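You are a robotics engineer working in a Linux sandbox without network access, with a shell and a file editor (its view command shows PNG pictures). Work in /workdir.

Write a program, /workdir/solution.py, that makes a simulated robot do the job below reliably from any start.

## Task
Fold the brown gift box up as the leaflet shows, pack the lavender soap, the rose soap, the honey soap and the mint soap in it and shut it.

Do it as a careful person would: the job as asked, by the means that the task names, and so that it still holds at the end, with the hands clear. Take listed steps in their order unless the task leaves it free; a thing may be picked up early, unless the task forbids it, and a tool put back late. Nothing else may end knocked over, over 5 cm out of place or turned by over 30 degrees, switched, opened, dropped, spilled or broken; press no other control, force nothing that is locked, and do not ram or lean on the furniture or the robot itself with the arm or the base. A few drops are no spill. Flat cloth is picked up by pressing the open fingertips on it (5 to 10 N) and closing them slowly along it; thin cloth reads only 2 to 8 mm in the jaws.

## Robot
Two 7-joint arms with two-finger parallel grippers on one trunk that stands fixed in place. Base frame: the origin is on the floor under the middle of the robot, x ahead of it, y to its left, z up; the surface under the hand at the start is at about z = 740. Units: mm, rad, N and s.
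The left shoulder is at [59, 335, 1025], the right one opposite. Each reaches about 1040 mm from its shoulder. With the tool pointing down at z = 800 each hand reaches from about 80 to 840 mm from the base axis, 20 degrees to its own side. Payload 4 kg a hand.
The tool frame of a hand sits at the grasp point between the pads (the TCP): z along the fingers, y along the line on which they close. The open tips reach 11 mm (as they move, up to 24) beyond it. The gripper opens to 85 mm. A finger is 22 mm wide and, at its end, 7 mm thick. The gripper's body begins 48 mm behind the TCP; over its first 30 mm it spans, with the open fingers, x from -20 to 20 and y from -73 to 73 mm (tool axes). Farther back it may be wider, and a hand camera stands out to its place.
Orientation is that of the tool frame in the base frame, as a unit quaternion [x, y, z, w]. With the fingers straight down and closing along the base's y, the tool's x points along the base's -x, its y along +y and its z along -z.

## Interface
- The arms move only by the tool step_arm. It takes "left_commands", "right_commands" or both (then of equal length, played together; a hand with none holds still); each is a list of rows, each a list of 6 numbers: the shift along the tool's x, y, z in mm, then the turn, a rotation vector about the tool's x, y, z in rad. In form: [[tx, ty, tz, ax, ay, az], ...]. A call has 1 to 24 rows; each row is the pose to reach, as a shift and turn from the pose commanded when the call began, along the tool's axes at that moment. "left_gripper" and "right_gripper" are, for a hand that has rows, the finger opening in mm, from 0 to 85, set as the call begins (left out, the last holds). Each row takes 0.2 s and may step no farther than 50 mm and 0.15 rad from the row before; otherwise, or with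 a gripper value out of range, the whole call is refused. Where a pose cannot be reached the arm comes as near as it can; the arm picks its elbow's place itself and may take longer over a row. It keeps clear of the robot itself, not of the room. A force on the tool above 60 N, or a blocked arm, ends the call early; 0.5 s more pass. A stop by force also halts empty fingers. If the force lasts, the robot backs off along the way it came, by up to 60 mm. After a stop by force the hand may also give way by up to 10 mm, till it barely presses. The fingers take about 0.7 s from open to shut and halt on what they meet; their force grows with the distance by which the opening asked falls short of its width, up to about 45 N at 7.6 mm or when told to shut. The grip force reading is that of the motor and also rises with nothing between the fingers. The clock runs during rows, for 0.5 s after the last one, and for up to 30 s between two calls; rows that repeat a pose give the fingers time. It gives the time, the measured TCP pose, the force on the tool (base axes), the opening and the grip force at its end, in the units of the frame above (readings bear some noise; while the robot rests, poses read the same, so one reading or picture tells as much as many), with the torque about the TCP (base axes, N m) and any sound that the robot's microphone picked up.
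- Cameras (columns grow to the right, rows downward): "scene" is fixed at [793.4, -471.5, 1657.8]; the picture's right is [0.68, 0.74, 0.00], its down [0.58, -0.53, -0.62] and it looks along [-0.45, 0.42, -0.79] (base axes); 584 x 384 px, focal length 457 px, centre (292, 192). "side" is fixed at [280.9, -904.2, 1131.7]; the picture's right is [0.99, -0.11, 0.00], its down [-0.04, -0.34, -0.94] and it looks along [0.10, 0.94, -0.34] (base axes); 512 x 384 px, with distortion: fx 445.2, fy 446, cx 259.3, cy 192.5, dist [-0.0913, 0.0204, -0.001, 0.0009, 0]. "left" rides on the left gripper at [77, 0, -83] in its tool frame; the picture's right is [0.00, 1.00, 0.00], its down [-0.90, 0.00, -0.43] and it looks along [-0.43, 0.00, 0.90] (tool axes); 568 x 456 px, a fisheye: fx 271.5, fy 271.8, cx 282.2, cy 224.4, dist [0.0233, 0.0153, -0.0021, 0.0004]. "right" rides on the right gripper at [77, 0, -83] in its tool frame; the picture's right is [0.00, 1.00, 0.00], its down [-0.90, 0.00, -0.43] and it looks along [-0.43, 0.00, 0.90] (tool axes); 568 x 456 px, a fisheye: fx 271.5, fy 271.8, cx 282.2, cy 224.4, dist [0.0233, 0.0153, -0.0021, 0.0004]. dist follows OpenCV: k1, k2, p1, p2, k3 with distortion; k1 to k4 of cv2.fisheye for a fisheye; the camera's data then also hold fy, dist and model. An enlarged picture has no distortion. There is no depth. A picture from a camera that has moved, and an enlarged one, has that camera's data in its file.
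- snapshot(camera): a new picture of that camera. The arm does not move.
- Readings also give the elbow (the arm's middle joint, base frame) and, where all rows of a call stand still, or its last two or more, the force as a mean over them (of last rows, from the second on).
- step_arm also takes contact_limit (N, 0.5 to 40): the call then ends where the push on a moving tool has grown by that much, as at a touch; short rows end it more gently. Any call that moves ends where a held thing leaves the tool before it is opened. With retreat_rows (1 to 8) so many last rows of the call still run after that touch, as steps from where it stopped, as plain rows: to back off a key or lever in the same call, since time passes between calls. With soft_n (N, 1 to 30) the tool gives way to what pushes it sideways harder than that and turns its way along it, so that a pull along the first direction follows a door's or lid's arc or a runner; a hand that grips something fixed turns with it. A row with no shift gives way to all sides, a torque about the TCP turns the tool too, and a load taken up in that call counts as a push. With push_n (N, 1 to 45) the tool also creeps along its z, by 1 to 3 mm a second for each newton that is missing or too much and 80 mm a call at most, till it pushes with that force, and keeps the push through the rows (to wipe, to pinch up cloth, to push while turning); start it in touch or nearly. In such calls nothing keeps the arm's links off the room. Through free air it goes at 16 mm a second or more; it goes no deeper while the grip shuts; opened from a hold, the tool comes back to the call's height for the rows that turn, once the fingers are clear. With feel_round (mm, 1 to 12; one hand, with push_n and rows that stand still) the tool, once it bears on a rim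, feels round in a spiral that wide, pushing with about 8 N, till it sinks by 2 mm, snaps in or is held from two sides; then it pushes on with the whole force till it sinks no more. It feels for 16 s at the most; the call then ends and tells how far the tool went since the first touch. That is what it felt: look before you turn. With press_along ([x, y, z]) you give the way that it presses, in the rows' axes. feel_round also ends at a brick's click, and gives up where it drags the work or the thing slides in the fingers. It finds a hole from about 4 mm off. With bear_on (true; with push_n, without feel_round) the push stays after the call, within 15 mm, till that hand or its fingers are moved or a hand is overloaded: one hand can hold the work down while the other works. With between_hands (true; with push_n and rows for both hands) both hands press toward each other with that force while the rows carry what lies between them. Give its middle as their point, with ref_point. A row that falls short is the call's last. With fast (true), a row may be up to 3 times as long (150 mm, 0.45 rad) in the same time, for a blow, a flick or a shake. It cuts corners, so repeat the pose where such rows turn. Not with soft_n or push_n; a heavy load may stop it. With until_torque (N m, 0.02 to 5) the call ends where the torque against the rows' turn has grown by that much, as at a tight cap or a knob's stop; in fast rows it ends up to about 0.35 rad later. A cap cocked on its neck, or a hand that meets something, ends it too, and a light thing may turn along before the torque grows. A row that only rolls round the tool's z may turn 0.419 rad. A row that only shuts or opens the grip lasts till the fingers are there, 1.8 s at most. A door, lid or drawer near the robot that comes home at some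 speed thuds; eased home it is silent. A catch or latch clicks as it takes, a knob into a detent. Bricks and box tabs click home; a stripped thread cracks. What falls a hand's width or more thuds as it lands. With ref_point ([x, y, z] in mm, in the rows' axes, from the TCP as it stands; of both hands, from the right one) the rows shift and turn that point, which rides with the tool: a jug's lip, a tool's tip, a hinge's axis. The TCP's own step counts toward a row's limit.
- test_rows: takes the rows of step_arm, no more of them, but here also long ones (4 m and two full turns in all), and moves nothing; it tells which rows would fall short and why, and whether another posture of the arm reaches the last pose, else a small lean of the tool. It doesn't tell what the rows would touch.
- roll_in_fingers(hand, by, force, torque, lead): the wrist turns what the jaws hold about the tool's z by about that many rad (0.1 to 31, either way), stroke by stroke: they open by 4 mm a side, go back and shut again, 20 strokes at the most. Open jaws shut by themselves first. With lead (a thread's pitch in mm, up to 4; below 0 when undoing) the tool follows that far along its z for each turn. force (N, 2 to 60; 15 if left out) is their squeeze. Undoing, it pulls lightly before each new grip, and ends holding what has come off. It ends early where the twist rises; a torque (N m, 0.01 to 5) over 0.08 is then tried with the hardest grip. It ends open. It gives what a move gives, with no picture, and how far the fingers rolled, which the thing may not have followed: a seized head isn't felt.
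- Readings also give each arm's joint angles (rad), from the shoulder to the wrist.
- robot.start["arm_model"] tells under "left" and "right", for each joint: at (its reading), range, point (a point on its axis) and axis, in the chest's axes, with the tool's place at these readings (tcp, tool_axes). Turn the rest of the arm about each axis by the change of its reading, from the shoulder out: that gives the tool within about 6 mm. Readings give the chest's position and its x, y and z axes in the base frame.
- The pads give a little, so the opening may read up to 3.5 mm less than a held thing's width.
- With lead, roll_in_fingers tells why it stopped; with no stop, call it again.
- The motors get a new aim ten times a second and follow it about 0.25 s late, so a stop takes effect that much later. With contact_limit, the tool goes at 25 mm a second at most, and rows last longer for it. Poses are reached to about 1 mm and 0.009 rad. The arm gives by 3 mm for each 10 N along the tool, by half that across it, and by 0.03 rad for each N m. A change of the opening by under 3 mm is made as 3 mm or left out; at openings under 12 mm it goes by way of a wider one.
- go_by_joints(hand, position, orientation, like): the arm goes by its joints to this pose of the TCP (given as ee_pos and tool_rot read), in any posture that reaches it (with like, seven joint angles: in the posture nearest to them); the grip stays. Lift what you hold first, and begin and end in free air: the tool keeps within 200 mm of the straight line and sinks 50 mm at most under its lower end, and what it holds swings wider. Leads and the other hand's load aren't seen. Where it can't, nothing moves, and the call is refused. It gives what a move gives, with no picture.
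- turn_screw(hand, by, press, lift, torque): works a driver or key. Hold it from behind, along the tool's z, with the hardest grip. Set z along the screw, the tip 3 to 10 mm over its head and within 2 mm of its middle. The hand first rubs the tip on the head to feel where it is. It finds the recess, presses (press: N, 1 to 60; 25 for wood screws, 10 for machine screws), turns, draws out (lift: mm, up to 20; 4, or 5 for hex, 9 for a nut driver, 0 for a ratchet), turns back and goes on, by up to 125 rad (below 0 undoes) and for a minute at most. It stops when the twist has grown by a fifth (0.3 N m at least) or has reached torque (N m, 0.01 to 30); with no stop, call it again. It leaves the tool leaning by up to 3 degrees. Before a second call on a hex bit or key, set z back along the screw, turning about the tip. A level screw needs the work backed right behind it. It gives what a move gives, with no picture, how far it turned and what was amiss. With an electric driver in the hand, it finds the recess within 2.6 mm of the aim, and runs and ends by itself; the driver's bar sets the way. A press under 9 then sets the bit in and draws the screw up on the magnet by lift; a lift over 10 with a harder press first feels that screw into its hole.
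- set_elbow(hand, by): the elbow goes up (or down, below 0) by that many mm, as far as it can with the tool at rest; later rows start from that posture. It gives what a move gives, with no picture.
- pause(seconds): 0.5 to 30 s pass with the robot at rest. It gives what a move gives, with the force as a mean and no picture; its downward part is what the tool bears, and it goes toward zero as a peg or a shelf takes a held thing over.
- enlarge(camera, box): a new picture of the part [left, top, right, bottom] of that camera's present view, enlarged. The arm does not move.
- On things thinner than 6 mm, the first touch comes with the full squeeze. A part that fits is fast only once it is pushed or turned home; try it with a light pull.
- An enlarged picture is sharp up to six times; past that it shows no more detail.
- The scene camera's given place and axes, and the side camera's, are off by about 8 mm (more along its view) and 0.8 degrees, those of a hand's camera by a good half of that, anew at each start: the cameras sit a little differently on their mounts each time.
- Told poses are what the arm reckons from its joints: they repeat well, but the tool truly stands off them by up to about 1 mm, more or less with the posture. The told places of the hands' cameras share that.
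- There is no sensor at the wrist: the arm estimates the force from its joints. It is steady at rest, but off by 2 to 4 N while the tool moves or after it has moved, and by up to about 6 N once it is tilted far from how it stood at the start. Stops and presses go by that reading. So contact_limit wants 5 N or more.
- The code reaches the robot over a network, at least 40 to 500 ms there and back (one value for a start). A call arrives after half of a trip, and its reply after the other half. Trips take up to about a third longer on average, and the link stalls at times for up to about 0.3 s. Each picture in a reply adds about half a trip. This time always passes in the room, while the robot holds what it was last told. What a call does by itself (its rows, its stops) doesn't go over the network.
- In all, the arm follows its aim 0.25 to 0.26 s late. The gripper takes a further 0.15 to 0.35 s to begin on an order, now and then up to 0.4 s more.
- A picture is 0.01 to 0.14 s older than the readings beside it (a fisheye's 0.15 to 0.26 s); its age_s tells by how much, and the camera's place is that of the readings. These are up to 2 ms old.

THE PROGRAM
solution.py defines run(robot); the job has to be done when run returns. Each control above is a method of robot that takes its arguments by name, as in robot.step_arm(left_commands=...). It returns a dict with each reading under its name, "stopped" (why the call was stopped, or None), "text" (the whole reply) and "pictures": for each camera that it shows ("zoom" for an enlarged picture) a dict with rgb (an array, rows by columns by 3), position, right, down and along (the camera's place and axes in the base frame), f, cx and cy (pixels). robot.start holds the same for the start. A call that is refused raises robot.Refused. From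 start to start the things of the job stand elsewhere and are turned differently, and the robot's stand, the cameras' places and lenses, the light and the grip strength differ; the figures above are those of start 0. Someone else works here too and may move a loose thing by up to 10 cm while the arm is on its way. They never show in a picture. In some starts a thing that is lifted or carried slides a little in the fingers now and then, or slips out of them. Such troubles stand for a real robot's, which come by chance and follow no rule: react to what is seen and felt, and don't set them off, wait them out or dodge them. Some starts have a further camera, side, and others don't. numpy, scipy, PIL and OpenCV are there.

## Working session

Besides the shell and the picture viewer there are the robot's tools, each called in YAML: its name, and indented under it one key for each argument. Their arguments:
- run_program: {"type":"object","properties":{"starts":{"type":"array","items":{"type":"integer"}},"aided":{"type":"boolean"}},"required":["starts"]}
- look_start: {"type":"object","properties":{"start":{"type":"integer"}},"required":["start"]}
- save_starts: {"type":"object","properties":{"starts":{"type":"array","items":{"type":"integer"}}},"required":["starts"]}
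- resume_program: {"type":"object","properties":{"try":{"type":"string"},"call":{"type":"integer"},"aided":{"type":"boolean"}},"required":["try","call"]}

Start 0 reads:
time: 0.0
left_ee_pos: [494.5, 227.0, 1042.5]
left_tool_rot: [0.003, 1.0, 0.002, 0.001]
left_ft_force: [0.0, 0.0, 0.0]
left_ft_torque: [0.0, 0.0, 0.0]
left_finger_gap: 85.2
left_grip_force: 0.1
left_joint angles: [-0.209, 0.415, -0.668, 1.44, 0.262, 1.375, 2.679]
left_elbow: [221.1, 370.9, 1411.0]
right_ee_pos: [530.8, -115.7, 1006.9]
right_tool_rot: [0.0, 1.0, 0.0, 0.0]
right_ft_force: [0.0, 0.0, 0.0]
right_ft_torque: [0.0, 0.0, 0.0]
right_finger_gap: 85.2
right_grip_force: 0.1
right_joint angles: [0.108, 0.592, -0.572, 1.264, 0.314, 1.374, 2.478]
right_elbow: [291.1, -310.9, 1375.8]
chest position: [0.1, 0.2, 1024.8]
chest axes: [[1.0, 0.0, 0.0], [0.0, 1.0, 0.0], [0.0, 0.0, 1.0]]
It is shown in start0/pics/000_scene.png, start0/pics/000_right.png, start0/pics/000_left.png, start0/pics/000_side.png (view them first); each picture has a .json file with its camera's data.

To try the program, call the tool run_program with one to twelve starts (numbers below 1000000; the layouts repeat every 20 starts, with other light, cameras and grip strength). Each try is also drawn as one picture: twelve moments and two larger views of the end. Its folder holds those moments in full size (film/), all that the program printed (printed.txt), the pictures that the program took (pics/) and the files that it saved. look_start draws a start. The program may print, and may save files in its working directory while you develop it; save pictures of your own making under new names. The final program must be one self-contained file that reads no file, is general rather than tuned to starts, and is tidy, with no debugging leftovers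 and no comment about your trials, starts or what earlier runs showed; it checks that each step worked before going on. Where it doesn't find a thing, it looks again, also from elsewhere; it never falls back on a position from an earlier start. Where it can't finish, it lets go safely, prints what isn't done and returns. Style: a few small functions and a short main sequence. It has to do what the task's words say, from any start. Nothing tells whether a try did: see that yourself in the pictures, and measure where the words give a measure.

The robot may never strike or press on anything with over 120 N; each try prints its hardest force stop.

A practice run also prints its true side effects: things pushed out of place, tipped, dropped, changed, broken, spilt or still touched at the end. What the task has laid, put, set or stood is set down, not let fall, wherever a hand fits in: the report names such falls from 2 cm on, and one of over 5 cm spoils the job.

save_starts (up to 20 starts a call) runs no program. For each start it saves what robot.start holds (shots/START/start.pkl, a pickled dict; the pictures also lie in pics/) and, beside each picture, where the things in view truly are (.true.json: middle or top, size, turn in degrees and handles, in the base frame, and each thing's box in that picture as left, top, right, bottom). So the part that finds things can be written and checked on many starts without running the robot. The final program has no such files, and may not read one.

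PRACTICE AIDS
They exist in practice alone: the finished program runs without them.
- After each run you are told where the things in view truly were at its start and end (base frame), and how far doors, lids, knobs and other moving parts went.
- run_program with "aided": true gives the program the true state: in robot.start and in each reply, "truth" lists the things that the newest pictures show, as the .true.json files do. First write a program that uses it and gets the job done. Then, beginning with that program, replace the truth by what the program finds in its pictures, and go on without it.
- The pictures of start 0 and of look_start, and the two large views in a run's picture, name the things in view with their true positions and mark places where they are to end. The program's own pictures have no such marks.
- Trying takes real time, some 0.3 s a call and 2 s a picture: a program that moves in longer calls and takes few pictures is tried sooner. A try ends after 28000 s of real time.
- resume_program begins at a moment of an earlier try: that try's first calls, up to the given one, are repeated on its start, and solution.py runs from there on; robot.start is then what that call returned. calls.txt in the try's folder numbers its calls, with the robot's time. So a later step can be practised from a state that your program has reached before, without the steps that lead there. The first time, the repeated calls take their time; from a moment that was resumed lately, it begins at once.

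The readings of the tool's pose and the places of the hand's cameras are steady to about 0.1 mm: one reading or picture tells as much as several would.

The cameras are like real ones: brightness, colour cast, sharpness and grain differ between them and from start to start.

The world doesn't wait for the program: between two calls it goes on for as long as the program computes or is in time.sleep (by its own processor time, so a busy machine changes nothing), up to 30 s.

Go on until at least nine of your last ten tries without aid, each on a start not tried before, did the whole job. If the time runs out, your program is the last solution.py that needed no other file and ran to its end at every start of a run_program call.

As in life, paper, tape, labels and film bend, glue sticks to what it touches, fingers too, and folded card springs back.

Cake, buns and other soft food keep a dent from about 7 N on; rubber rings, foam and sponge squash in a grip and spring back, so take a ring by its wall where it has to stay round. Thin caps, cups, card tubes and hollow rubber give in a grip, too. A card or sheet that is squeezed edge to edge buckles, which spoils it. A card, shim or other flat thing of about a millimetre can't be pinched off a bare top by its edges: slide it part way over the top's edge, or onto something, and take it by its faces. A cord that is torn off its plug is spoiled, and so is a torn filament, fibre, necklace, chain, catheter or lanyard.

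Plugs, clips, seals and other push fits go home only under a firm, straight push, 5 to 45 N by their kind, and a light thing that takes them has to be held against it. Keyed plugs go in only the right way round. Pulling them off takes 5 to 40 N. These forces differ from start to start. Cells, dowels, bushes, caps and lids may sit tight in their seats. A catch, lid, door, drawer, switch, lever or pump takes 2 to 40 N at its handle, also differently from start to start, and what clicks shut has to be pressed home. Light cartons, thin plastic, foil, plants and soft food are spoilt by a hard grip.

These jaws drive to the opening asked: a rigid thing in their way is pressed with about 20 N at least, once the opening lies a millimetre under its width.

```bash
cd /workdir; ls -laR . | head -60; cat start0/pics/*.json; nproc; free -g; python3 -V
```

```text
.:
total 16
drwxr-xr-x  4 agent agent 4096 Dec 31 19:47 .
drwxr-xr-x 22 root  root  4096 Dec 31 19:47 ..
drwxr-xr-x  2 agent agent 4096 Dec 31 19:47 pics
drwxr-xr-x  3 agent agent 4096 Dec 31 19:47 start0

./pics:
total 8
drwxr-xr-x 2 agent agent 4096 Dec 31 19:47 .
drwxr-xr-x 4 agent agent 4096 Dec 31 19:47 ..

./start0:
total 12
drwxr-xr-x 3 agent agent 4096 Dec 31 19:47 .
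drwxr-xr-x 4 agent agent 4096 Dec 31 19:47 ..
drwxr-xr-x 2 agent agent 4096 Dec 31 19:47 pics

./start0/pics:
total 1408
drwxr-xr-x 2 agent agent   4096 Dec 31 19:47 .
drwxr-xr-x 3 agent agent   4096 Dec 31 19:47 ..
-rw-r--r-- 1 agent agent    269 Jan  1  1970 000_left.json
-rw-r--r-- 1 agent agent 366155 Jan  1  1970 000_left.png
-rw-r--r-- 1 agent agent    271 Jan  1  1970 000_right.json
-rw-r--r-- 1 agent agent 331104 Jan  1  1970 000_right.png
-rw-r--r-- 1 agent agent    194 Jan  1  1970 000_scene.json
-rw-r--r-- 1 agent agent 382653 Jan  1  1970 000_scene.png
-rw-r--r-- 1 agent agent    275 Jan  1  1970 000_side.json
-rw-r--r-- 1 agent agent 328602 Jan  1  1970 000_side.png
{"position": [416.9, 227.1, 1125.6], "right": [0.0057, 1.0, 0.0034], "down": [0.9017, -0.0066, 0.4325], "along": [0.4325, 0.0007, -0.9017], "f": 271.5, "cx": 282.2, "cy": 224.4, "fy": 271.8, "dist": [0.0233, 0.0153, -0.0021, 0.0004], "model": "fisheye", "age_s": 0.187}{"position": [454.2, -116.8, 1089.3], "right": [0.0008, 1.0, 0.0002], "down": [0.9025, -0.0008, 0.4305], "along": [0.4305, -0.0001, -0.9025], "f": 271.5, "cx": 282.2, "cy": 224.4, "fy": 271.8, "dist": [0.0233, 0.0153, -0.0021, 0.0004], "model": "fisheye", "age_s": 0.238}{"position": [793.4, -471.5, 1657.8], "right": [0.6752, 0.7377, 0.0], "down": [0.581, -0.5318, -0.6161], "along": [-0.4545, 0.416, -0.7877], "f": 457.0, "cx": 292.0, "cy": 192.0, "age_s": 0.017}{"position": [280.9, -904.2, 1131.7], "right": [0.9941, -0.1085, 0.0], "down": [-0.0366, -0.3356, -0.9413], "along": [0.1021, 0.9357, -0.3376], "f": 445.2, "cx": 259.3, "cy": 192.5, "fy": 446.0, "dist": [-0.0913, 0.0204, -0.001, 0.0009, 0], "model": "radial", "age_s": 0.045}2
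               total        used        free      shared  buff/cache   available
Mem:               3           0           3           0           0           3
Swap:              0           0           0
Python 3.13.15
```

View /workdir/start0/pics/000_scene.png

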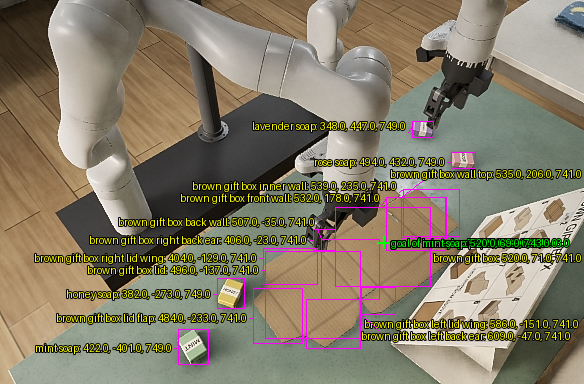

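View /workdir/start0/pics/000_right.png

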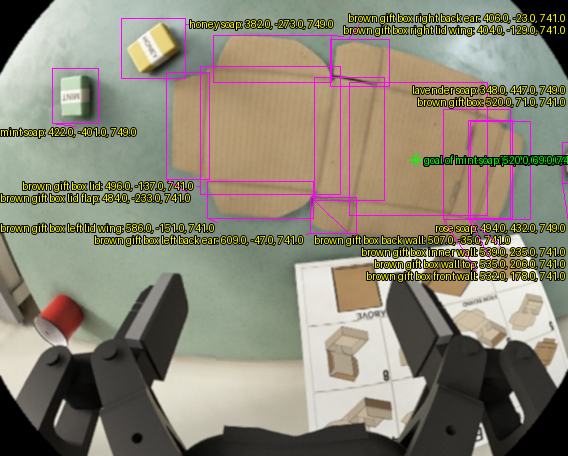

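View /workdir/start0/pics/000_left.png

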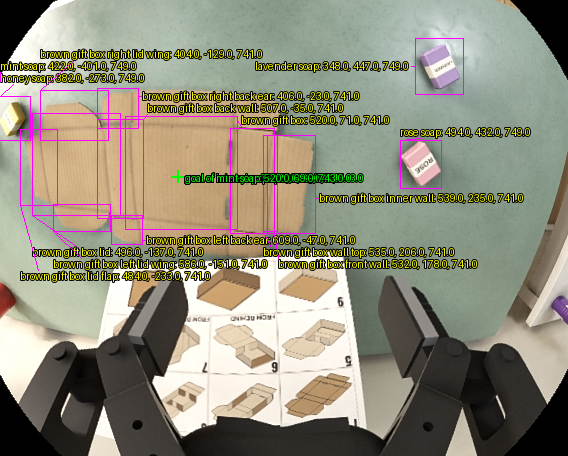

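View /workdir/start0/pics/000_side.png

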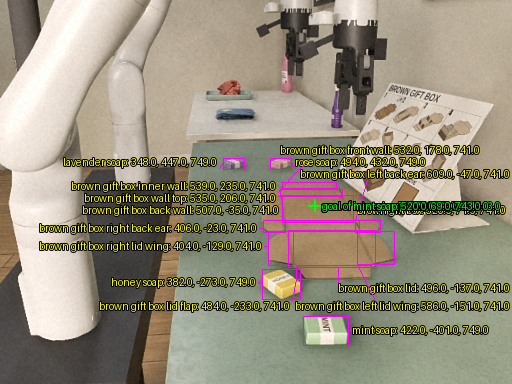

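save_starts:
  starts: [0,1,2,3,4,5,6,7,8,9,10,11,12,13,14,15,16,17,18,19]

```text
shots/0: start.pkl, pics/000_scene.true.json, pics/000_right.true.json, pics/000_left.true.json, pics/000_side.true.json
shots/1: start.pkl, pics/000_scene.true.json, pics/000_right.true.json, pics/000_left.true.json, pics/000_side.true.json
shots/2: start.pkl, pics/000_scene.true.json, pics/000_right.true.json, pics/000_left.true.json, pics/000_side.true.json
shots/3: start.pkl, pics/000_scene.true.json, pics/000_right.true.json, pics/000_left.true.json, pics/000_side.true.json
shots/4: start.pkl, pics/000_scene.true.json, pics/000_right.true.json, pics/000_left.true.json, pics/000_side.true.json
shots/5: start.pkl, pics/000_scene.true.json, pics/000_right.true.json, pics/000_left.true.json, pics/000_side.true.json
shots/6: start.pkl, pics/000_scene.true.json, pics/000_right.true.json, pics/000_left.true.json, pics/000_side.true.json
shots/7: start.pkl, pics/000_scene.true.json, pics/000_right.true.json, pics/000_left.true.json, pics/000_side.true.json
shots/8: start.pkl, pics/000_scene.true.json, pics/000_right.true.json, pics/000_left.true.json, pics/000_side.true.json
shots/9: start.pkl, pics/000_scene.true.json, pics/000_right.true.json, pics/000_left.true.json, pics/000_side.true.json
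shots/10: start.pkl, pics/000_scene.true.json, pics/000_right.true.json, pics/000_left.true.json, pics/000_side.true.json
shots/11: start.pkl, pics/000_scene.true.json, pics/000_right.true.json, pics/000_left.true.json, pics/000_side.true.json
shots/12: start.pkl, pics/000_scene.true.json, pics/000_right.true.json, pics/000_left.true.json, pics/000_side.true.json
shots/13: start.pkl, pics/000_scene.true.json, pics/000_right.true.json, pics/000_left.true.json, pics/000_side.true.json
shots/14: start.pkl, pics/000_scene.true.json, pics/000_right.true.json, pics/000_left.true.json, pics/000_side.true.json
shots/15: start.pkl, pics/000_scene.true.json, pics/000_right.true.json, pics/000_left.true.json, pics/000_side.true.json
shots/16: start.pkl, pics/000_scene.true.json, pics/000_right.true.json, pics/000_left.true.json, pics/000_side.true.json
shots/17: start.pkl, pics/000_scene.true.json, pics/000_right.true.json, pics/000_left.true.json, pics/000_side.true.json
shots/18: start.pkl, pics/000_scene.true.json, pics/000_right.true.json, pics/000_left.true.json, pics/000_side.true.json
shots/19: start.pkl, pics/000_scene.true.json, pics/000_right.true.json, pics/000_left.true.json, pics/000_side.true.json
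```

```bash
cd /workdir; ls shots/0 shots/0/pics; cat shots/0/pics/000_scene.true.json; echo; python3 -c "
import pickle
d=pickle.load(open('shots/0/start.pkl','rb'))
for k,v in d.items():
    if k=='pictures':
        for c,p in v.items(): print(c,{a:(b if a!='rgb' else b.shape) for a,b in p.items()})
    else: print(k,':',v)
"; pip list 2>/dev/null
```

```text
shots/0:
pics
start.pkl

shots/0/pics:
000_left.json
000_left.png
000_left.true.json
000_right.json
000_right.png
000_right.true.json
000_scene.json
000_scene.png
000_scene.true.json
000_side.json
000_side.png
000_side.true.json
{"time_s": 0.0, "things": [{"name": "brown gift box", "centre": [520.0, 71.0, 741.0], "size": [153.0, 163.0, 3.0], "yaw": 173.0, "tilt": 0, "foot_top_z": [740.0, 743.0], "box": [335, 207, 430, 286]}, {"name": "lavender soap", "centre": [348.0, 447.0, 749.0], "size": [55.0, 40.0, 19.0], "yaw": -146.0, "tilt": 0, "foot_top_z": [740.0, 759.0], "box": [412, 121, 433, 137]}, {"name": "brown gift box inside", "top": [520.0, 69.0, 743.0], "size": [126.0, 126.0], "yaw": 173.0}, {"name": "rose soap", "centre": [494.0, 432.0, 749.0], "size": [55.0, 40.0, 19.0], "yaw": -138.0, "tilt": 0, "foot_top_z": [740.0, 759.0], "box": [451, 152, 475, 168]}, {"name": "honey soap", "centre": [382.0, -273.0, 749.0], "size": [55.0, 40.0, 19.0], "yaw": -62.0, "tilt": 0, "foot_top_z": [740.0, 759.0], "box": [217, 278, 244, 308]}, {"name": "mint soap", "centre": [422.0, -401.0, 749.0], "size": [55.0, 40.0, 19.0], "yaw": 173.0, "tilt": 0, "foot_top_z": [740.0, 759.0], "box": [178, 329, 208, 364]}, {"name": "brown gift box lid", "centre": [496.0, -137.0, 741.0], "moves": "turns", "axis": [-0.99, 0.12, 0.0], "pivot": [504.0, -61.0, 741.0], "now": 0.0, "shut_open": [90.0, 0.0], "box": [265, 251, 360, 338]}, {"name": "brown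 gift box left lid wing", "centre": [586.0, -151.0, 741.0], "handles": [[600.0, -164.0, 741.0]], "moves": "turns", "axis": [-0.12, -0.99, 0.0], "pivot": [567.0, -145.0, 741.0], "now": 0.0, "shut_open": [90.0, 0.0], "box": [306, 299, 360, 348]}, {"name": "brown gift box back wall", "centre": [507.0, -35.0, 741.0], "moves": "turns", "axis": [-0.99, 0.12, 0.0], "pivot": [510.0, -10.0, 741.0], "now": -0.0, "shut_open": [90.0, 0.0], "box": [321, 239, 379, 299]}, {"name": "brown gift box left back ear", "centre": [609.0, -47.0, 741.0], "handles": [[596.0, -67.0, 741.0]], "moves": "turns", "axis": [-0.99, 0.12, 0.0], "pivot": [613.0, -18.0, 741.0], "now": 0.0, "shut_open": [90.0, 0.0], "box": [361, 287, 395, 314]}, {"name": "brown gift box lid flap", "centre": [484.0, -233.0, 741.0], "handles": [[483.0, -247.0, 741.0]], "moves": "turns", "axis": [-0.99, 0.12, 0.0], "pivot": [487.0, -213.0, 741.0], "now": 0.0, "shut_open": [90.0, 0.0], "box": [253, 288, 302, 343]}, {"name": "brown gift box right lid wing", "centre": [404.0, -129.0, 741.0], "handles": [[388.0, -139.0, 741.0]], "moves": "turns", "axis": [0.12, 0.99, 0.0], "pivot": [424.0, -128.0, 741.0], "now": 0.0, "shut_open": [90.0, 0.0], "box": [263, 248, 317, 284]}, {"name": "brown gift box inner wall", "centre": [539.0, 235.0, 741.0], "handles": [[541.0, 252.0, 741.0]], "moves": "turns", "axis": [0.99, -0.12, 0.0], "pivot": [536.0, 210.0, 741.0], "now": 0.0, "shut_open": [90.0, 0.0], "box": [403, 189, 459, 236]}, {"name": "brown gift box wall top", "centre": [535.0, 206.0, 741.0], "moves": "turns", "axis": [0.99, -0.12, 0.0], "pivot": [535.0, 203.0, 741.0], "now": -0.0, "shut_open": [90.0, 0.0], "box": [401, 197, 446, 238]}, {"name": "brown gift box right back ear", "centre": [406.0, -23.0, 741.0], "handles": [[408.0, -45.0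, 741.0]], "moves": "turns", "axis": [-0.99, 0.12, 0.0], "pivot": [409.0, 5.0, 741.0], "now": 0.0, "shut_open": [90.0, 0.0], "box": [313, 229, 335, 250]}, {"name": "brown gift box front wall", "centre": [532.0, 178.0, 741.0], "moves": "turns", "axis": [0.99, -0.12, 0.0], "pivot": [529.0, 152.0, 741.0], "now": -0.0, "shut_open": [90.0, 0.0], "box": [386, 197, 445, 250]}]}
stopped : None
text : time: 0.0
left_ee_pos: [494.5, 227.0, 1042.5]
left_tool_rot: [0.003, 1.0, 0.002, 0.001]
left_ft_force: [0.0, 0.0, 0.0]
left_ft_torque: [0.0, 0.0, 0.0]
left_finger_gap: 85.2
left_grip_force: 0.1
left_joint angles: [-0.209, 0.415, -0.668, 1.44, 0.262, 1.375, 2.679]
left_elbow: [221.1, 370.9, 1411.0]
right_ee_pos: [530.8, -115.7, 1006.9]
right_tool_rot: [0.0, 1.0, 0.0, 0.0]
right_ft_force: [0.0, 0.0, 0.0]
right_ft_torque: [0.0, 0.0, 0.0]
right_finger_gap: 85.2
right_grip_force: 0.1
right_joint angles: [0.108, 0.592, -0.572, 1.264, 0.314, 1.374, 2.478]
right_elbow: [291.1, -310.9, 1375.8]
chest position: [0.1, 0.2, 1024.8]
chest axes: [[1.0, 0.0, 0.0], [0.0, 1.0, 0.0], [0.0, 0.0, 1.0]]
time : 0.0
left_ee_pos : [494.5, 227.0, 1042.5]
left_tool_rot : [0.003, 1.0, 0.002, 0.001]
left_ft_force : [0.0, 0.0, 0.0]
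left_ft_torque : [0.0, 0.0, 0.0]
left_finger_gap : 85.2
left_grip_force : 0.1
left_joint angles : [-0.209, 0.415, -0.668, 1.44, 0.262, 1.375, 2.679]
left_elbow : [221.1, 370.9, 1411.0]
right_ee_pos : [530.8, -115.7, 1006.9]
right_tool_rot : [0.0, 1.0, 0.0, 0.0]
right_ft_force : [0.0, 0.0, 0.0]
right_ft_torque : [0.0, 0.0, 0.0]
right_finger_gap : 85.2
right_grip_force : 0.1
right_joint angles : [0.108, 0.592, -0.572, 1.264, 0.314, 1.374, 2.478]
right_elbow : [291.1, -310.9, 1375.8]
chest position : [0.1, 0.2, 1024.8]
chest axes : [[1.0, 0.0, 0.0], [0.0, 1.0, 0.0], [0.0, 0.0, 1.0]]
scene {'position': array([ 793.4, -471.5, 1657.8]), 'right': array([0.6752, 0.7377, 0.    ]), 'down': array([ 0.581 , -0.5318, -0.6161]), 'along': array([-0.4545,  0.416 , -0.7877]), 'f': 457.0, 'cx': 292.0, 'cy': 192.0, 'age_s': 0.017, 'rgb': (384, 584, 3)}
right {'position': array([ 454.2, -116.8, 1089.3]), 'right': array([8.e-04, 1.e+00, 2.e-04]), 'down': array([ 9.025e-01, -8.000e-04,  4.305e-01]), 'along': array([ 4.305e-01, -1.000e-04, -9.025e-01]), 'f': 271.5, 'cx': 282.2, 'cy': 224.4, 'fy': 271.8, 'dist': array([ 0.0233,  0.0153, -0.0021,  0.0004]), 'model': 'fisheye', 'age_s': 0.238, 'rgb': (456, 568, 3)}
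left {'position': array([ 416.9,  227.1, 1125.6]), 'right': array([0.0057, 1.    , 0.0034]), 'down': array([ 0.9017, -0.0066,  0.4325]), 'along': array([ 4.325e-01,  7.000e-04, -9.017e-01]), 'f': 271.5, 'cx': 282.2, 'cy': 224.4, 'fy': 271.8, 'dist': array([ 0.0233,  0.0153, -0.0021,  0.0004]), 'model': 'fisheye', 'age_s': 0.187, 'rgb': (456, 568, 3)}
side {'position': array([ 280.9, -904.2, 1131.7]), 'right': array([ 0.9941, -0.1085,  0.    ]), 'down': array([-0.0366, -0.3356, -0.9413]), 'along': array([ 0.1021,  0.9357, -0.3376]), 'f': 445.2, 'cx': 259.3, 'cy': 192.5, 'fy': 446.0, 'dist': array([-0.0913,  0.0204, -0.001 ,  0.0009,  0.    ]), 'model': 'radial', 'age_s': 0.045, 'rgb': (384, 512, 3)}
arm_model : {'left': {'at': [-0.20979, 0.41521, -0.66898, 1.43972, 0.2618, 1.37445, 2.67838], 'range': [[-3.05433, 3.05433], [-2.19911, 2.19911], [-3.05433, 3.05433], [0.03491, 2.53073], [-3.05433, 3.05433], [-2.04204, 2.04204], [-3.05433, 3.05433]], 'point': [[60.0, 330.0, -128.4], [58.9, 335.3, 0.0], [140.6, 359.2, 192.5], [221.1, 371.2, 386.6], [401.1, 273.4, 347.7], [493.8, 226.4, 327.2], [494.1, 226.7, 159.7]], 'axis': [[0.0, 0.0, -1.0], [-0.2083, 0.9781, 0.0], [0.3945, 0.084, 0.915], [0.3917, 0.8854, -0.2502], [0.8756, -0.4423, -0.1941], [0.4515, 0.8923, 0.0039], [0.0026, 0.003, -1.0]], 'slides': [False, False, False, False, False, False, False], 'tcp': [494.5, 227.1, 17.7], 'tool_axes': [[-1.0, 0.0052, -0.0025], [0.0052, 1.0, 0.003], [0.0026, 0.003, -1.0]]}, 'right': {'at': [0.10891, 0.59219, -0.57282, 1.26292, 0.31381, 1.37288, 2.47749], 'range': [[-3.05433, 3.05433], [-2.19911, 2.19911], [-3.05433, 3.05433], [0.03491, 2.53073], [-3.05433, 3.05433], [-2.04204, 2.04204], [-3.05433, 3.05433]], 'point': [[60.0, -330.0, -128.4], [60.6, -335.3, 0.0], [178.0, -328.9, 174.6],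 [291.3, -311.1, 351.0], [448.9, -180.2, 312.2], [530.6, -116.1, 291.5], [530.7, -115.9, 124.0]], 'axis': [[0.0, 0.0, 1.0], [-0.1087, 0.9941, 0.0], [-0.5549, -0.0607, -0.8297], [-0.5383, 0.7866, 0.3025], [-0.7726, -0.604, 0.1957], [-0.616, 0.7878, -0.0002], [-0.0008, -0.0004, 1.0]], 'slides': [False, False, False, False, False, False, False], 'tcp': [530.8, -115.9, -18.0], 'tool_axes': [[-1.0, 0.0005, -0.0008], [0.0005, 1.0, 0.0004], [0.0008, 0.0004, -1.0]]}}
```

```bash
cd /workdir; python3 -c "
import json,glob,pickle
for s in range(20):
    d={}
    for f in sorted(glob.glob(f'shots/{s}/pics/*.true.json')):
        for t in json.load(open(f))['things']: d[t['name']]=t
    st=pickle.load(open(f'shots/{s}/start.pkl','rb'))
    print(s, list(st['pictures']), st['left_ee_pos'],st['right_ee_pos'], st.get('chest position'))
    for n in ['brown gift box','brown gift box inside','lavender soap','rose soap','honey soap','mint soap']:
        t=d.get(n)
        if t: print('   ',n,t.get('centre',t.get('top')),t['size'],t['yaw'])
    print('   other:',[n for n in d if 'soap' not in n and 'gift box' not in n], len(d))
"
python3 -c "
from PIL import Image
for k in range(2):
  W=Image.new('RGB',(584*3,384*4))
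  for i in range(10):
    W.paste(Image.open(f'shots/{k*10+i}/pics/000_scene.png'),(584*(i%3),384*(i//3)))
  W.save(f'pics/scenes{k}.png')
"
```

```text
0 ['scene', 'right', 'left', 'side'] [494.5, 227.0, 1042.5] [530.8, -115.7, 1006.9] [0.1, 0.2, 1024.8]
    brown gift box [520.0, 71.0, 741.0] [153.0, 163.0, 3.0] 173.0
    brown gift box inside [520.0, 69.0, 743.0] [126.0, 126.0] 173.0
    lavender soap [348.0, 447.0, 749.0] [55.0, 40.0, 19.0] -146.0
    rose soap [494.0, 432.0, 749.0] [55.0, 40.0, 19.0] -138.0
    honey soap [382.0, -273.0, 749.0] [55.0, 40.0, 19.0] -62.0
    mint soap [422.0, -401.0, 749.0] [55.0, 40.0, 19.0] 173.0
   other: [] 16
1 ['scene', 'right', 'left', 'side'] [546.4, 307.5, 990.5] [495.0, -224.2, 1012.1] [0.1, -0.1, 1024.7]
    brown gift box [503.0, 82.0, 741.0] [153.0, 163.0, 3.0] -172.0
    brown gift box inside [504.0, 80.0, 743.0] [126.0, 126.0] -172.0
    lavender soap [442.0, 359.0, 749.0] [55.0, 40.0, 19.0] -158.0
    rose soap [673.0, 315.0, 749.0] [55.0, 40.0, 19.0] -50.0
    honey soap [557.0, -333.0, 749.0] [55.0, 40.0, 19.0] -180.0
    mint soap [441.0, -329.0, 749.0] [55.0, 40.0, 19.0] -81.0
   other: [] 16
2 ['scene', 'right', 'left', 'side'] [511.1, 186.2, 988.9] [432.9, -156.6, 1073.6] [0.1, 0.0, 1024.7]
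    brown gift box [564.0, 49.0, 741.0] [153.0, 163.0, 3.0] 170.0
    brown gift box inside [564.0, 48.0, 743.0] [126.0, 126.0] 170.0
    lavender soap [472.0, 324.0, 749.0] [55.0, 40.0, 19.0] 28.0
    rose soap [670.0, 374.0, 749.0] [55.0, 40.0, 19.0] 157.0
    honey soap [702.0, -354.0, 749.0] [55.0, 40.0, 19.0] -170.0
    mint soap [427.0, -371.0, 749.0] [55.0, 40.0, 19.0] 64.0
   other: [] 16
3 ['scene', 'right', 'left', 'side'] [437.4, 143.5, 1058.9] [480.8, -254.1, 994.3] [0.1, -0.0, 1024.8]
    brown gift box [459.0, 27.0, 741.0] [153.0, 163.0, 3.0] 171.0
    brown gift box inside [458.0, 26.0, 743.0] [126.0, 126.0] 171.0
    lavender soap [440.0, 362.0, 749.0] [55.0, 40.0, 19.0] 138.0
    rose soap [589.0, 426.0, 749.0] [55.0, 40.0, 19.0] 49.0
    honey soap [530.0, -395.0, 749.0] [55.0, 40.0, 19.0] 178.0
    mint soap [639.0, -420.0, 749.0] [55.0, 40.0, 19.0] -152.0
   other: [] 16
4 ['scene', 'right', 'left', 'side'] [514.8, 174.6, 1028.4] [491.6, -233.7, 1065.8] [-0.1, 0.1, 1024.8]
    brown gift box [556.0, 10.0, 741.0] [153.0, 163.0, 3.0] 174.0
    brown gift box inside [556.0, 8.0, 743.0] [126.0, 126.0] 174.0
    lavender soap [439.0, 338.0, 749.0] [55.0, 40.0, 19.0] -58.0
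    rose soap [466.0, 245.0, 749.0] [55.0, 40.0, 19.0] 139.0
    honey soap [452.0, -376.0, 749.0] [55.0, 40.0, 19.0] -37.0
    mint soap [638.0, -446.0, 749.0] [55.0, 40.0, 19.0] -121.0
   other: [] 16
5 ['scene', 'right', 'left', 'side'] [523.2, 146.8, 993.2] [530.9, -334.9, 994.6] [0.0, -0.0, 1024.7]
    brown gift box [415.0, -32.0, 741.0] [153.0, 163.0, 3.0] -180.0
    brown gift box inside [415.0, -33.0, 743.0] [126.0, 126.0] -180.0
    lavender soap [271.0, 276.0, 749.0] [55.0, 40.0, 19.0] -145.0
    rose soap [588.0, 214.0, 749.0] [55.0, 40.0, 19.0] -123.0
    honey soap [330.0, -494.0, 749.0] [55.0, 40.0, 19.0] -120.0
    mint soap [606.0, -413.0, 749.0] [55.0, 40.0, 19.0] 12.0
   other: [] 16
6 ['scene', 'right', 'left', 'side'] [525.5, 138.8, 975.2] [506.4, -196.2, 995.0] [0.0, -0.1, 1024.7]
    brown gift box [440.0, -4.0, 741.0] [153.0, 163.0, 3.0] -163.0
    brown gift box inside [440.0, -6.0, 743.0] [126.0, 126.0] -163.0
    lavender soap [424.0, 295.0, 749.0] [55.0, 40.0, 19.0] -60.0
    rose soap [564.0, 238.0, 749.0] [55.0, 40.0, 19.0] 124.0
    honey soap [482.0, -421.0, 749.0] [55.0, 40.0, 19.0] -132.0
    mint soap [274.0, -300.0, 749.0] [55.0, 40.0, 19.0] 26.0
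   other: [] 16
7 ['scene', 'right', 'left', 'side'] [502.0, 207.3, 1048.1] [549.7, -341.9, 1003.0] [-0.0, 0.1, 1024.7]
    brown gift box [605.0, -7.0, 741.0] [153.0, 163.0, 3.0] -170.0
    brown gift box inside [605.0, -8.0, 743.0] [126.0, 126.0] -170.0
    lavender soap [536.0, 240.0, 749.0] [55.0, 40.0, 19.0] 2.0
    rose soap [635.0, 290.0, 749.0] [55.0, 40.0, 19.0] 55.0
    honey soap [372.0, -317.0, 749.0] [55.0, 40.0, 19.0] -64.0
    mint soap [662.0, -406.0, 749.0] [55.0, 40.0, 19.0] 122.0
   other: [] 16
8 ['scene', 'right', 'left', 'side'] [450.7, 92.7, 1057.4] [482.4, -251.1, 1038.2] [-0.2, -0.0, 1024.6]
    brown gift box [385.0, -134.0, 741.0] [153.0, 163.0, 3.0] -27.0
    brown gift box inside [386.0, -133.0, 743.0] [126.0, 126.0] -27.0
    lavender soap [480.0, 421.0, 749.0] [55.0, 40.0, 19.0] -8.0
    rose soap [416.0, 284.0, 749.0] [55.0, 40.0, 19.0] -36.0
    honey soap [659.0, -374.0, 749.0] [55.0, 40.0, 19.0] 170.0
    mint soap [360.0, -416.0, 749.0] [55.0, 40.0, 19.0] -132.0
   other: [] 16
9 ['scene', 'right', 'left', 'side'] [492.9, 230.7, 1043.9] [503.5, -204.8, 1049.9] [-0.0, -0.1, 1024.7]
    brown gift box [612.0, 56.0, 741.0] [153.0, 163.0, 3.0] 162.0
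    brown gift box inside [612.0, 55.0, 743.0] [126.0, 126.0] 162.0
    lavender soap [653.0, 399.0, 749.0] [55.0, 40.0, 19.0] 107.0
    rose soap [527.0, 395.0, 749.0] [55.0, 40.0, 19.0] -163.0
    honey soap [818.0, -217.0, 749.0] [55.0, 40.0, 19.0] -115.0
    mint soap [422.0, -303.0, 749.0] [55.0, 40.0, 19.0] 85.0
   other: [] 16
10 ['scene', 'right', 'left', 'side'] [510.2, 300.2, 1045.2] [531.1, -114.5, 980.9] [0.0, 0.0, 1024.9]
    brown gift box [571.0, 63.0, 741.0] [153.0, 163.0, 3.0] 158.0
    brown gift box inside [570.0, 62.0, 743.0] [126.0, 126.0] 158.0
    lavender soap [626.0, 404.0, 749.0] [55.0, 40.0, 19.0] 150.0
    rose soap [476.0, 404.0, 749.0] [55.0, 40.0, 19.0] 137.0
    honey soap [535.0, -335.0, 749.0] [55.0, 40.0, 19.0] 131.0
    mint soap [666.0, -197.0, 749.0] [55.0, 40.0, 19.0] 141.0
   other: [] 16
11 ['scene', 'right', 'left', 'side'] [548.5, 305.0, 990.1] [437.9, -142.1, 1051.1] [0.1, -0.2, 1024.9]
    brown gift box [498.0, 64.0, 741.0] [153.0, 163.0, 3.0] 149.0
    brown gift box inside [498.0, 63.0, 743.0] [126.0, 126.0] 149.0
    lavender soap [391.0, 308.0, 749.0] [55.0, 40.0, 19.0] 176.0
    rose soap [676.0, 339.0, 749.0] [55.0, 40.0, 19.0] 140.0
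    honey soap [471.0, -337.0, 749.0] [55.0, 40.0, 19.0] 139.0
    mint soap [581.0, -333.0, 749.0] [55.0, 40.0, 19.0] -66.0
   other: [] 16
12 ['scene', 'right', 'left', 'side'] [476.5, 361.4, 1066.9] [533.1, -105.5, 999.4] [0.1, 0.2, 1025.0]
    brown gift box [536.0, 161.0, 741.0] [153.0, 163.0, 3.0] 155.0
    brown gift box inside [535.0, 159.0, 743.0] [126.0, 126.0] 155.0
    lavender soap [744.0, 315.0, 749.0] [55.0, 40.0, 19.0] -116.0
    rose soap [519.0, 398.0, 749.0] [55.0, 40.0, 19.0] 4.0
    honey soap [411.0, -236.0, 749.0] [55.0, 40.0, 19.0] -6.0
    mint soap [518.0, -228.0, 749.0] [55.0, 40.0, 19.0] 12.0
   other: [] 16
13 ['scene', 'right', 'left', 'side'] [446.9, 108.7, 1072.3] [486.1, -244.7, 1063.4] [-0.1, 0.1, 1024.8]
    brown gift box [482.0, -54.0, 741.0] [153.0, 163.0, 3.0] -24.0
    brown gift box inside [483.0, -52.0, 743.0] [126.0, 126.0] -24.0
    lavender soap [387.0, 183.0, 749.0] [55.0, 40.0, 19.0] 94.0
    rose soap [428.0, 266.0, 749.0] [55.0, 40.0, 19.0] -72.0
    honey soap [572.0, -320.0, 749.0] [55.0, 40.0, 19.0] -61.0
    mint soap [562.0, -434.0, 749.0] [55.0, 40.0, 19.0] 31.0
   other: [] 16
14 ['scene', 'right', 'left', 'side'] [492.1, 230.0, 995.5] [479.7, -256.1, 1055.4] [-0.0, 0.0, 1025.0]
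    brown gift box [522.0, -46.0, 741.0] [153.0, 163.0, 3.0] -153.0
    brown gift box inside [523.0, -47.0, 743.0] [126.0, 126.0] -153.0
    lavender soap [425.0, 223.0, 749.0] [55.0, 40.0, 19.0] 79.0
    rose soap [581.0, 341.0, 749.0] [55.0, 40.0, 19.0] 0.0
    honey soap [481.0, -369.0, 749.0] [55.0, 40.0, 19.0] -87.0
    mint soap [359.0, -236.0, 749.0] [55.0, 40.0, 19.0] 84.0
   other: [] 16
15 ['scene', 'right', 'left', 'side'] [478.1, 256.8, 1075.1] [481.0, -253.5, 1014.4] [-0.1, -0.0, 1024.7]
    brown gift box [514.0, 32.0, 741.0] [153.0, 163.0, 3.0] 161.0
    brown gift box inside [513.0, 31.0, 743.0] [126.0, 126.0] 161.0
    lavender soap [544.0, 355.0, 749.0] [55.0, 40.0, 19.0] 13.0
    rose soap [594.0, 277.0, 749.0] [55.0, 40.0, 19.0] 120.0
    honey soap [460.0, -353.0, 749.0] [55.0, 40.0, 19.0] 177.0
    mint soap [566.0, -305.0, 749.0] [55.0, 40.0, 19.0] 134.0
   other: [] 16
16 ['scene', 'right', 'left', 'side'] [538.1, 73.4, 1023.3] [486.9, -332.4, 1011.6] [-0.0, 0.1, 1024.8]
    brown gift box [474.0, -105.0, 741.0] [153.0, 163.0, 3.0] -179.0
    brown gift box inside [474.0, -106.0, 743.0] [126.0, 126.0] -179.0
    lavender soap [479.0, 298.0, 749.0] [55.0, 40.0, 19.0] 44.0
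    rose soap [357.0, 176.0, 749.0] [55.0, 40.0, 19.0] -31.0
    honey soap [631.0, -426.0, 749.0] [55.0, 40.0, 19.0] -43.0
    mint soap [338.0, -472.0, 749.0] [55.0, 40.0, 19.0] 150.0
   other: [] 16
17 ['scene', 'right', 'left', 'side'] [517.4, 353.3, 1027.8] [447.0, -107.7, 1058.6] [0.1, -0.1, 1024.8]
    brown gift box [426.0, 122.0, 741.0] [153.0, 163.0, 3.0] -149.0
    brown gift box inside [427.0, 121.0, 743.0] [126.0, 126.0] -149.0
    lavender soap [615.0, 269.0, 749.0] [55.0, 40.0, 19.0] 124.0
    rose soap [492.0, 351.0, 749.0] [55.0, 40.0, 19.0] -71.0
    honey soap [493.0, -303.0, 749.0] [55.0, 40.0, 19.0] 162.0
    mint soap [321.0, -193.0, 749.0] [55.0, 40.0, 19.0] -48.0
   other: [] 16
18 ['scene', 'right', 'left', 'side'] [503.7, 204.3, 1013.6] [501.7, -207.7, 1044.9] [-0.1, -0.2, 1024.8]
    brown gift box [413.0, 78.0, 741.0] [153.0, 163.0, 3.0] -158.0
    brown gift box inside [414.0, 77.0, 743.0] [126.0, 126.0] -158.0
    lavender soap [425.0, 364.0, 749.0] [55.0, 40.0, 19.0] 148.0
    rose soap [547.0, 316.0, 749.0] [55.0, 40.0, 19.0] 37.0
    honey soap [543.0, -346.0, 749.0] [55.0, 40.0, 19.0] 142.0
    mint soap [410.0, -332.0, 749.0] [55.0, 40.0, 19.0] -170.0
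   other: [] 16
19 ['scene', 'right', 'left', 'side'] [442.8, 123.6, 1072.9] [529.1, -336.2, 975.1] [0.3, 0.1, 1024.7]
    brown gift box [454.0, -37.0, 741.0] [153.0, 163.0, 3.0] -1.0
    brown gift box inside [455.0, -36.0, 743.0] [126.0, 126.0] -1.0
    lavender soap [537.0, 391.0, 749.0] [55.0, 40.0, 19.0] 107.0
    rose soap [655.0, 178.0, 749.0] [55.0, 40.0, 19.0] -161.0
    honey soap [474.0, -376.0, 749.0] [55.0, 40.0, 19.0] 118.0
    mint soap [349.0, -314.0, 749.0] [55.0, 40.0, 19.0] 2.0
   other: [] 16
```

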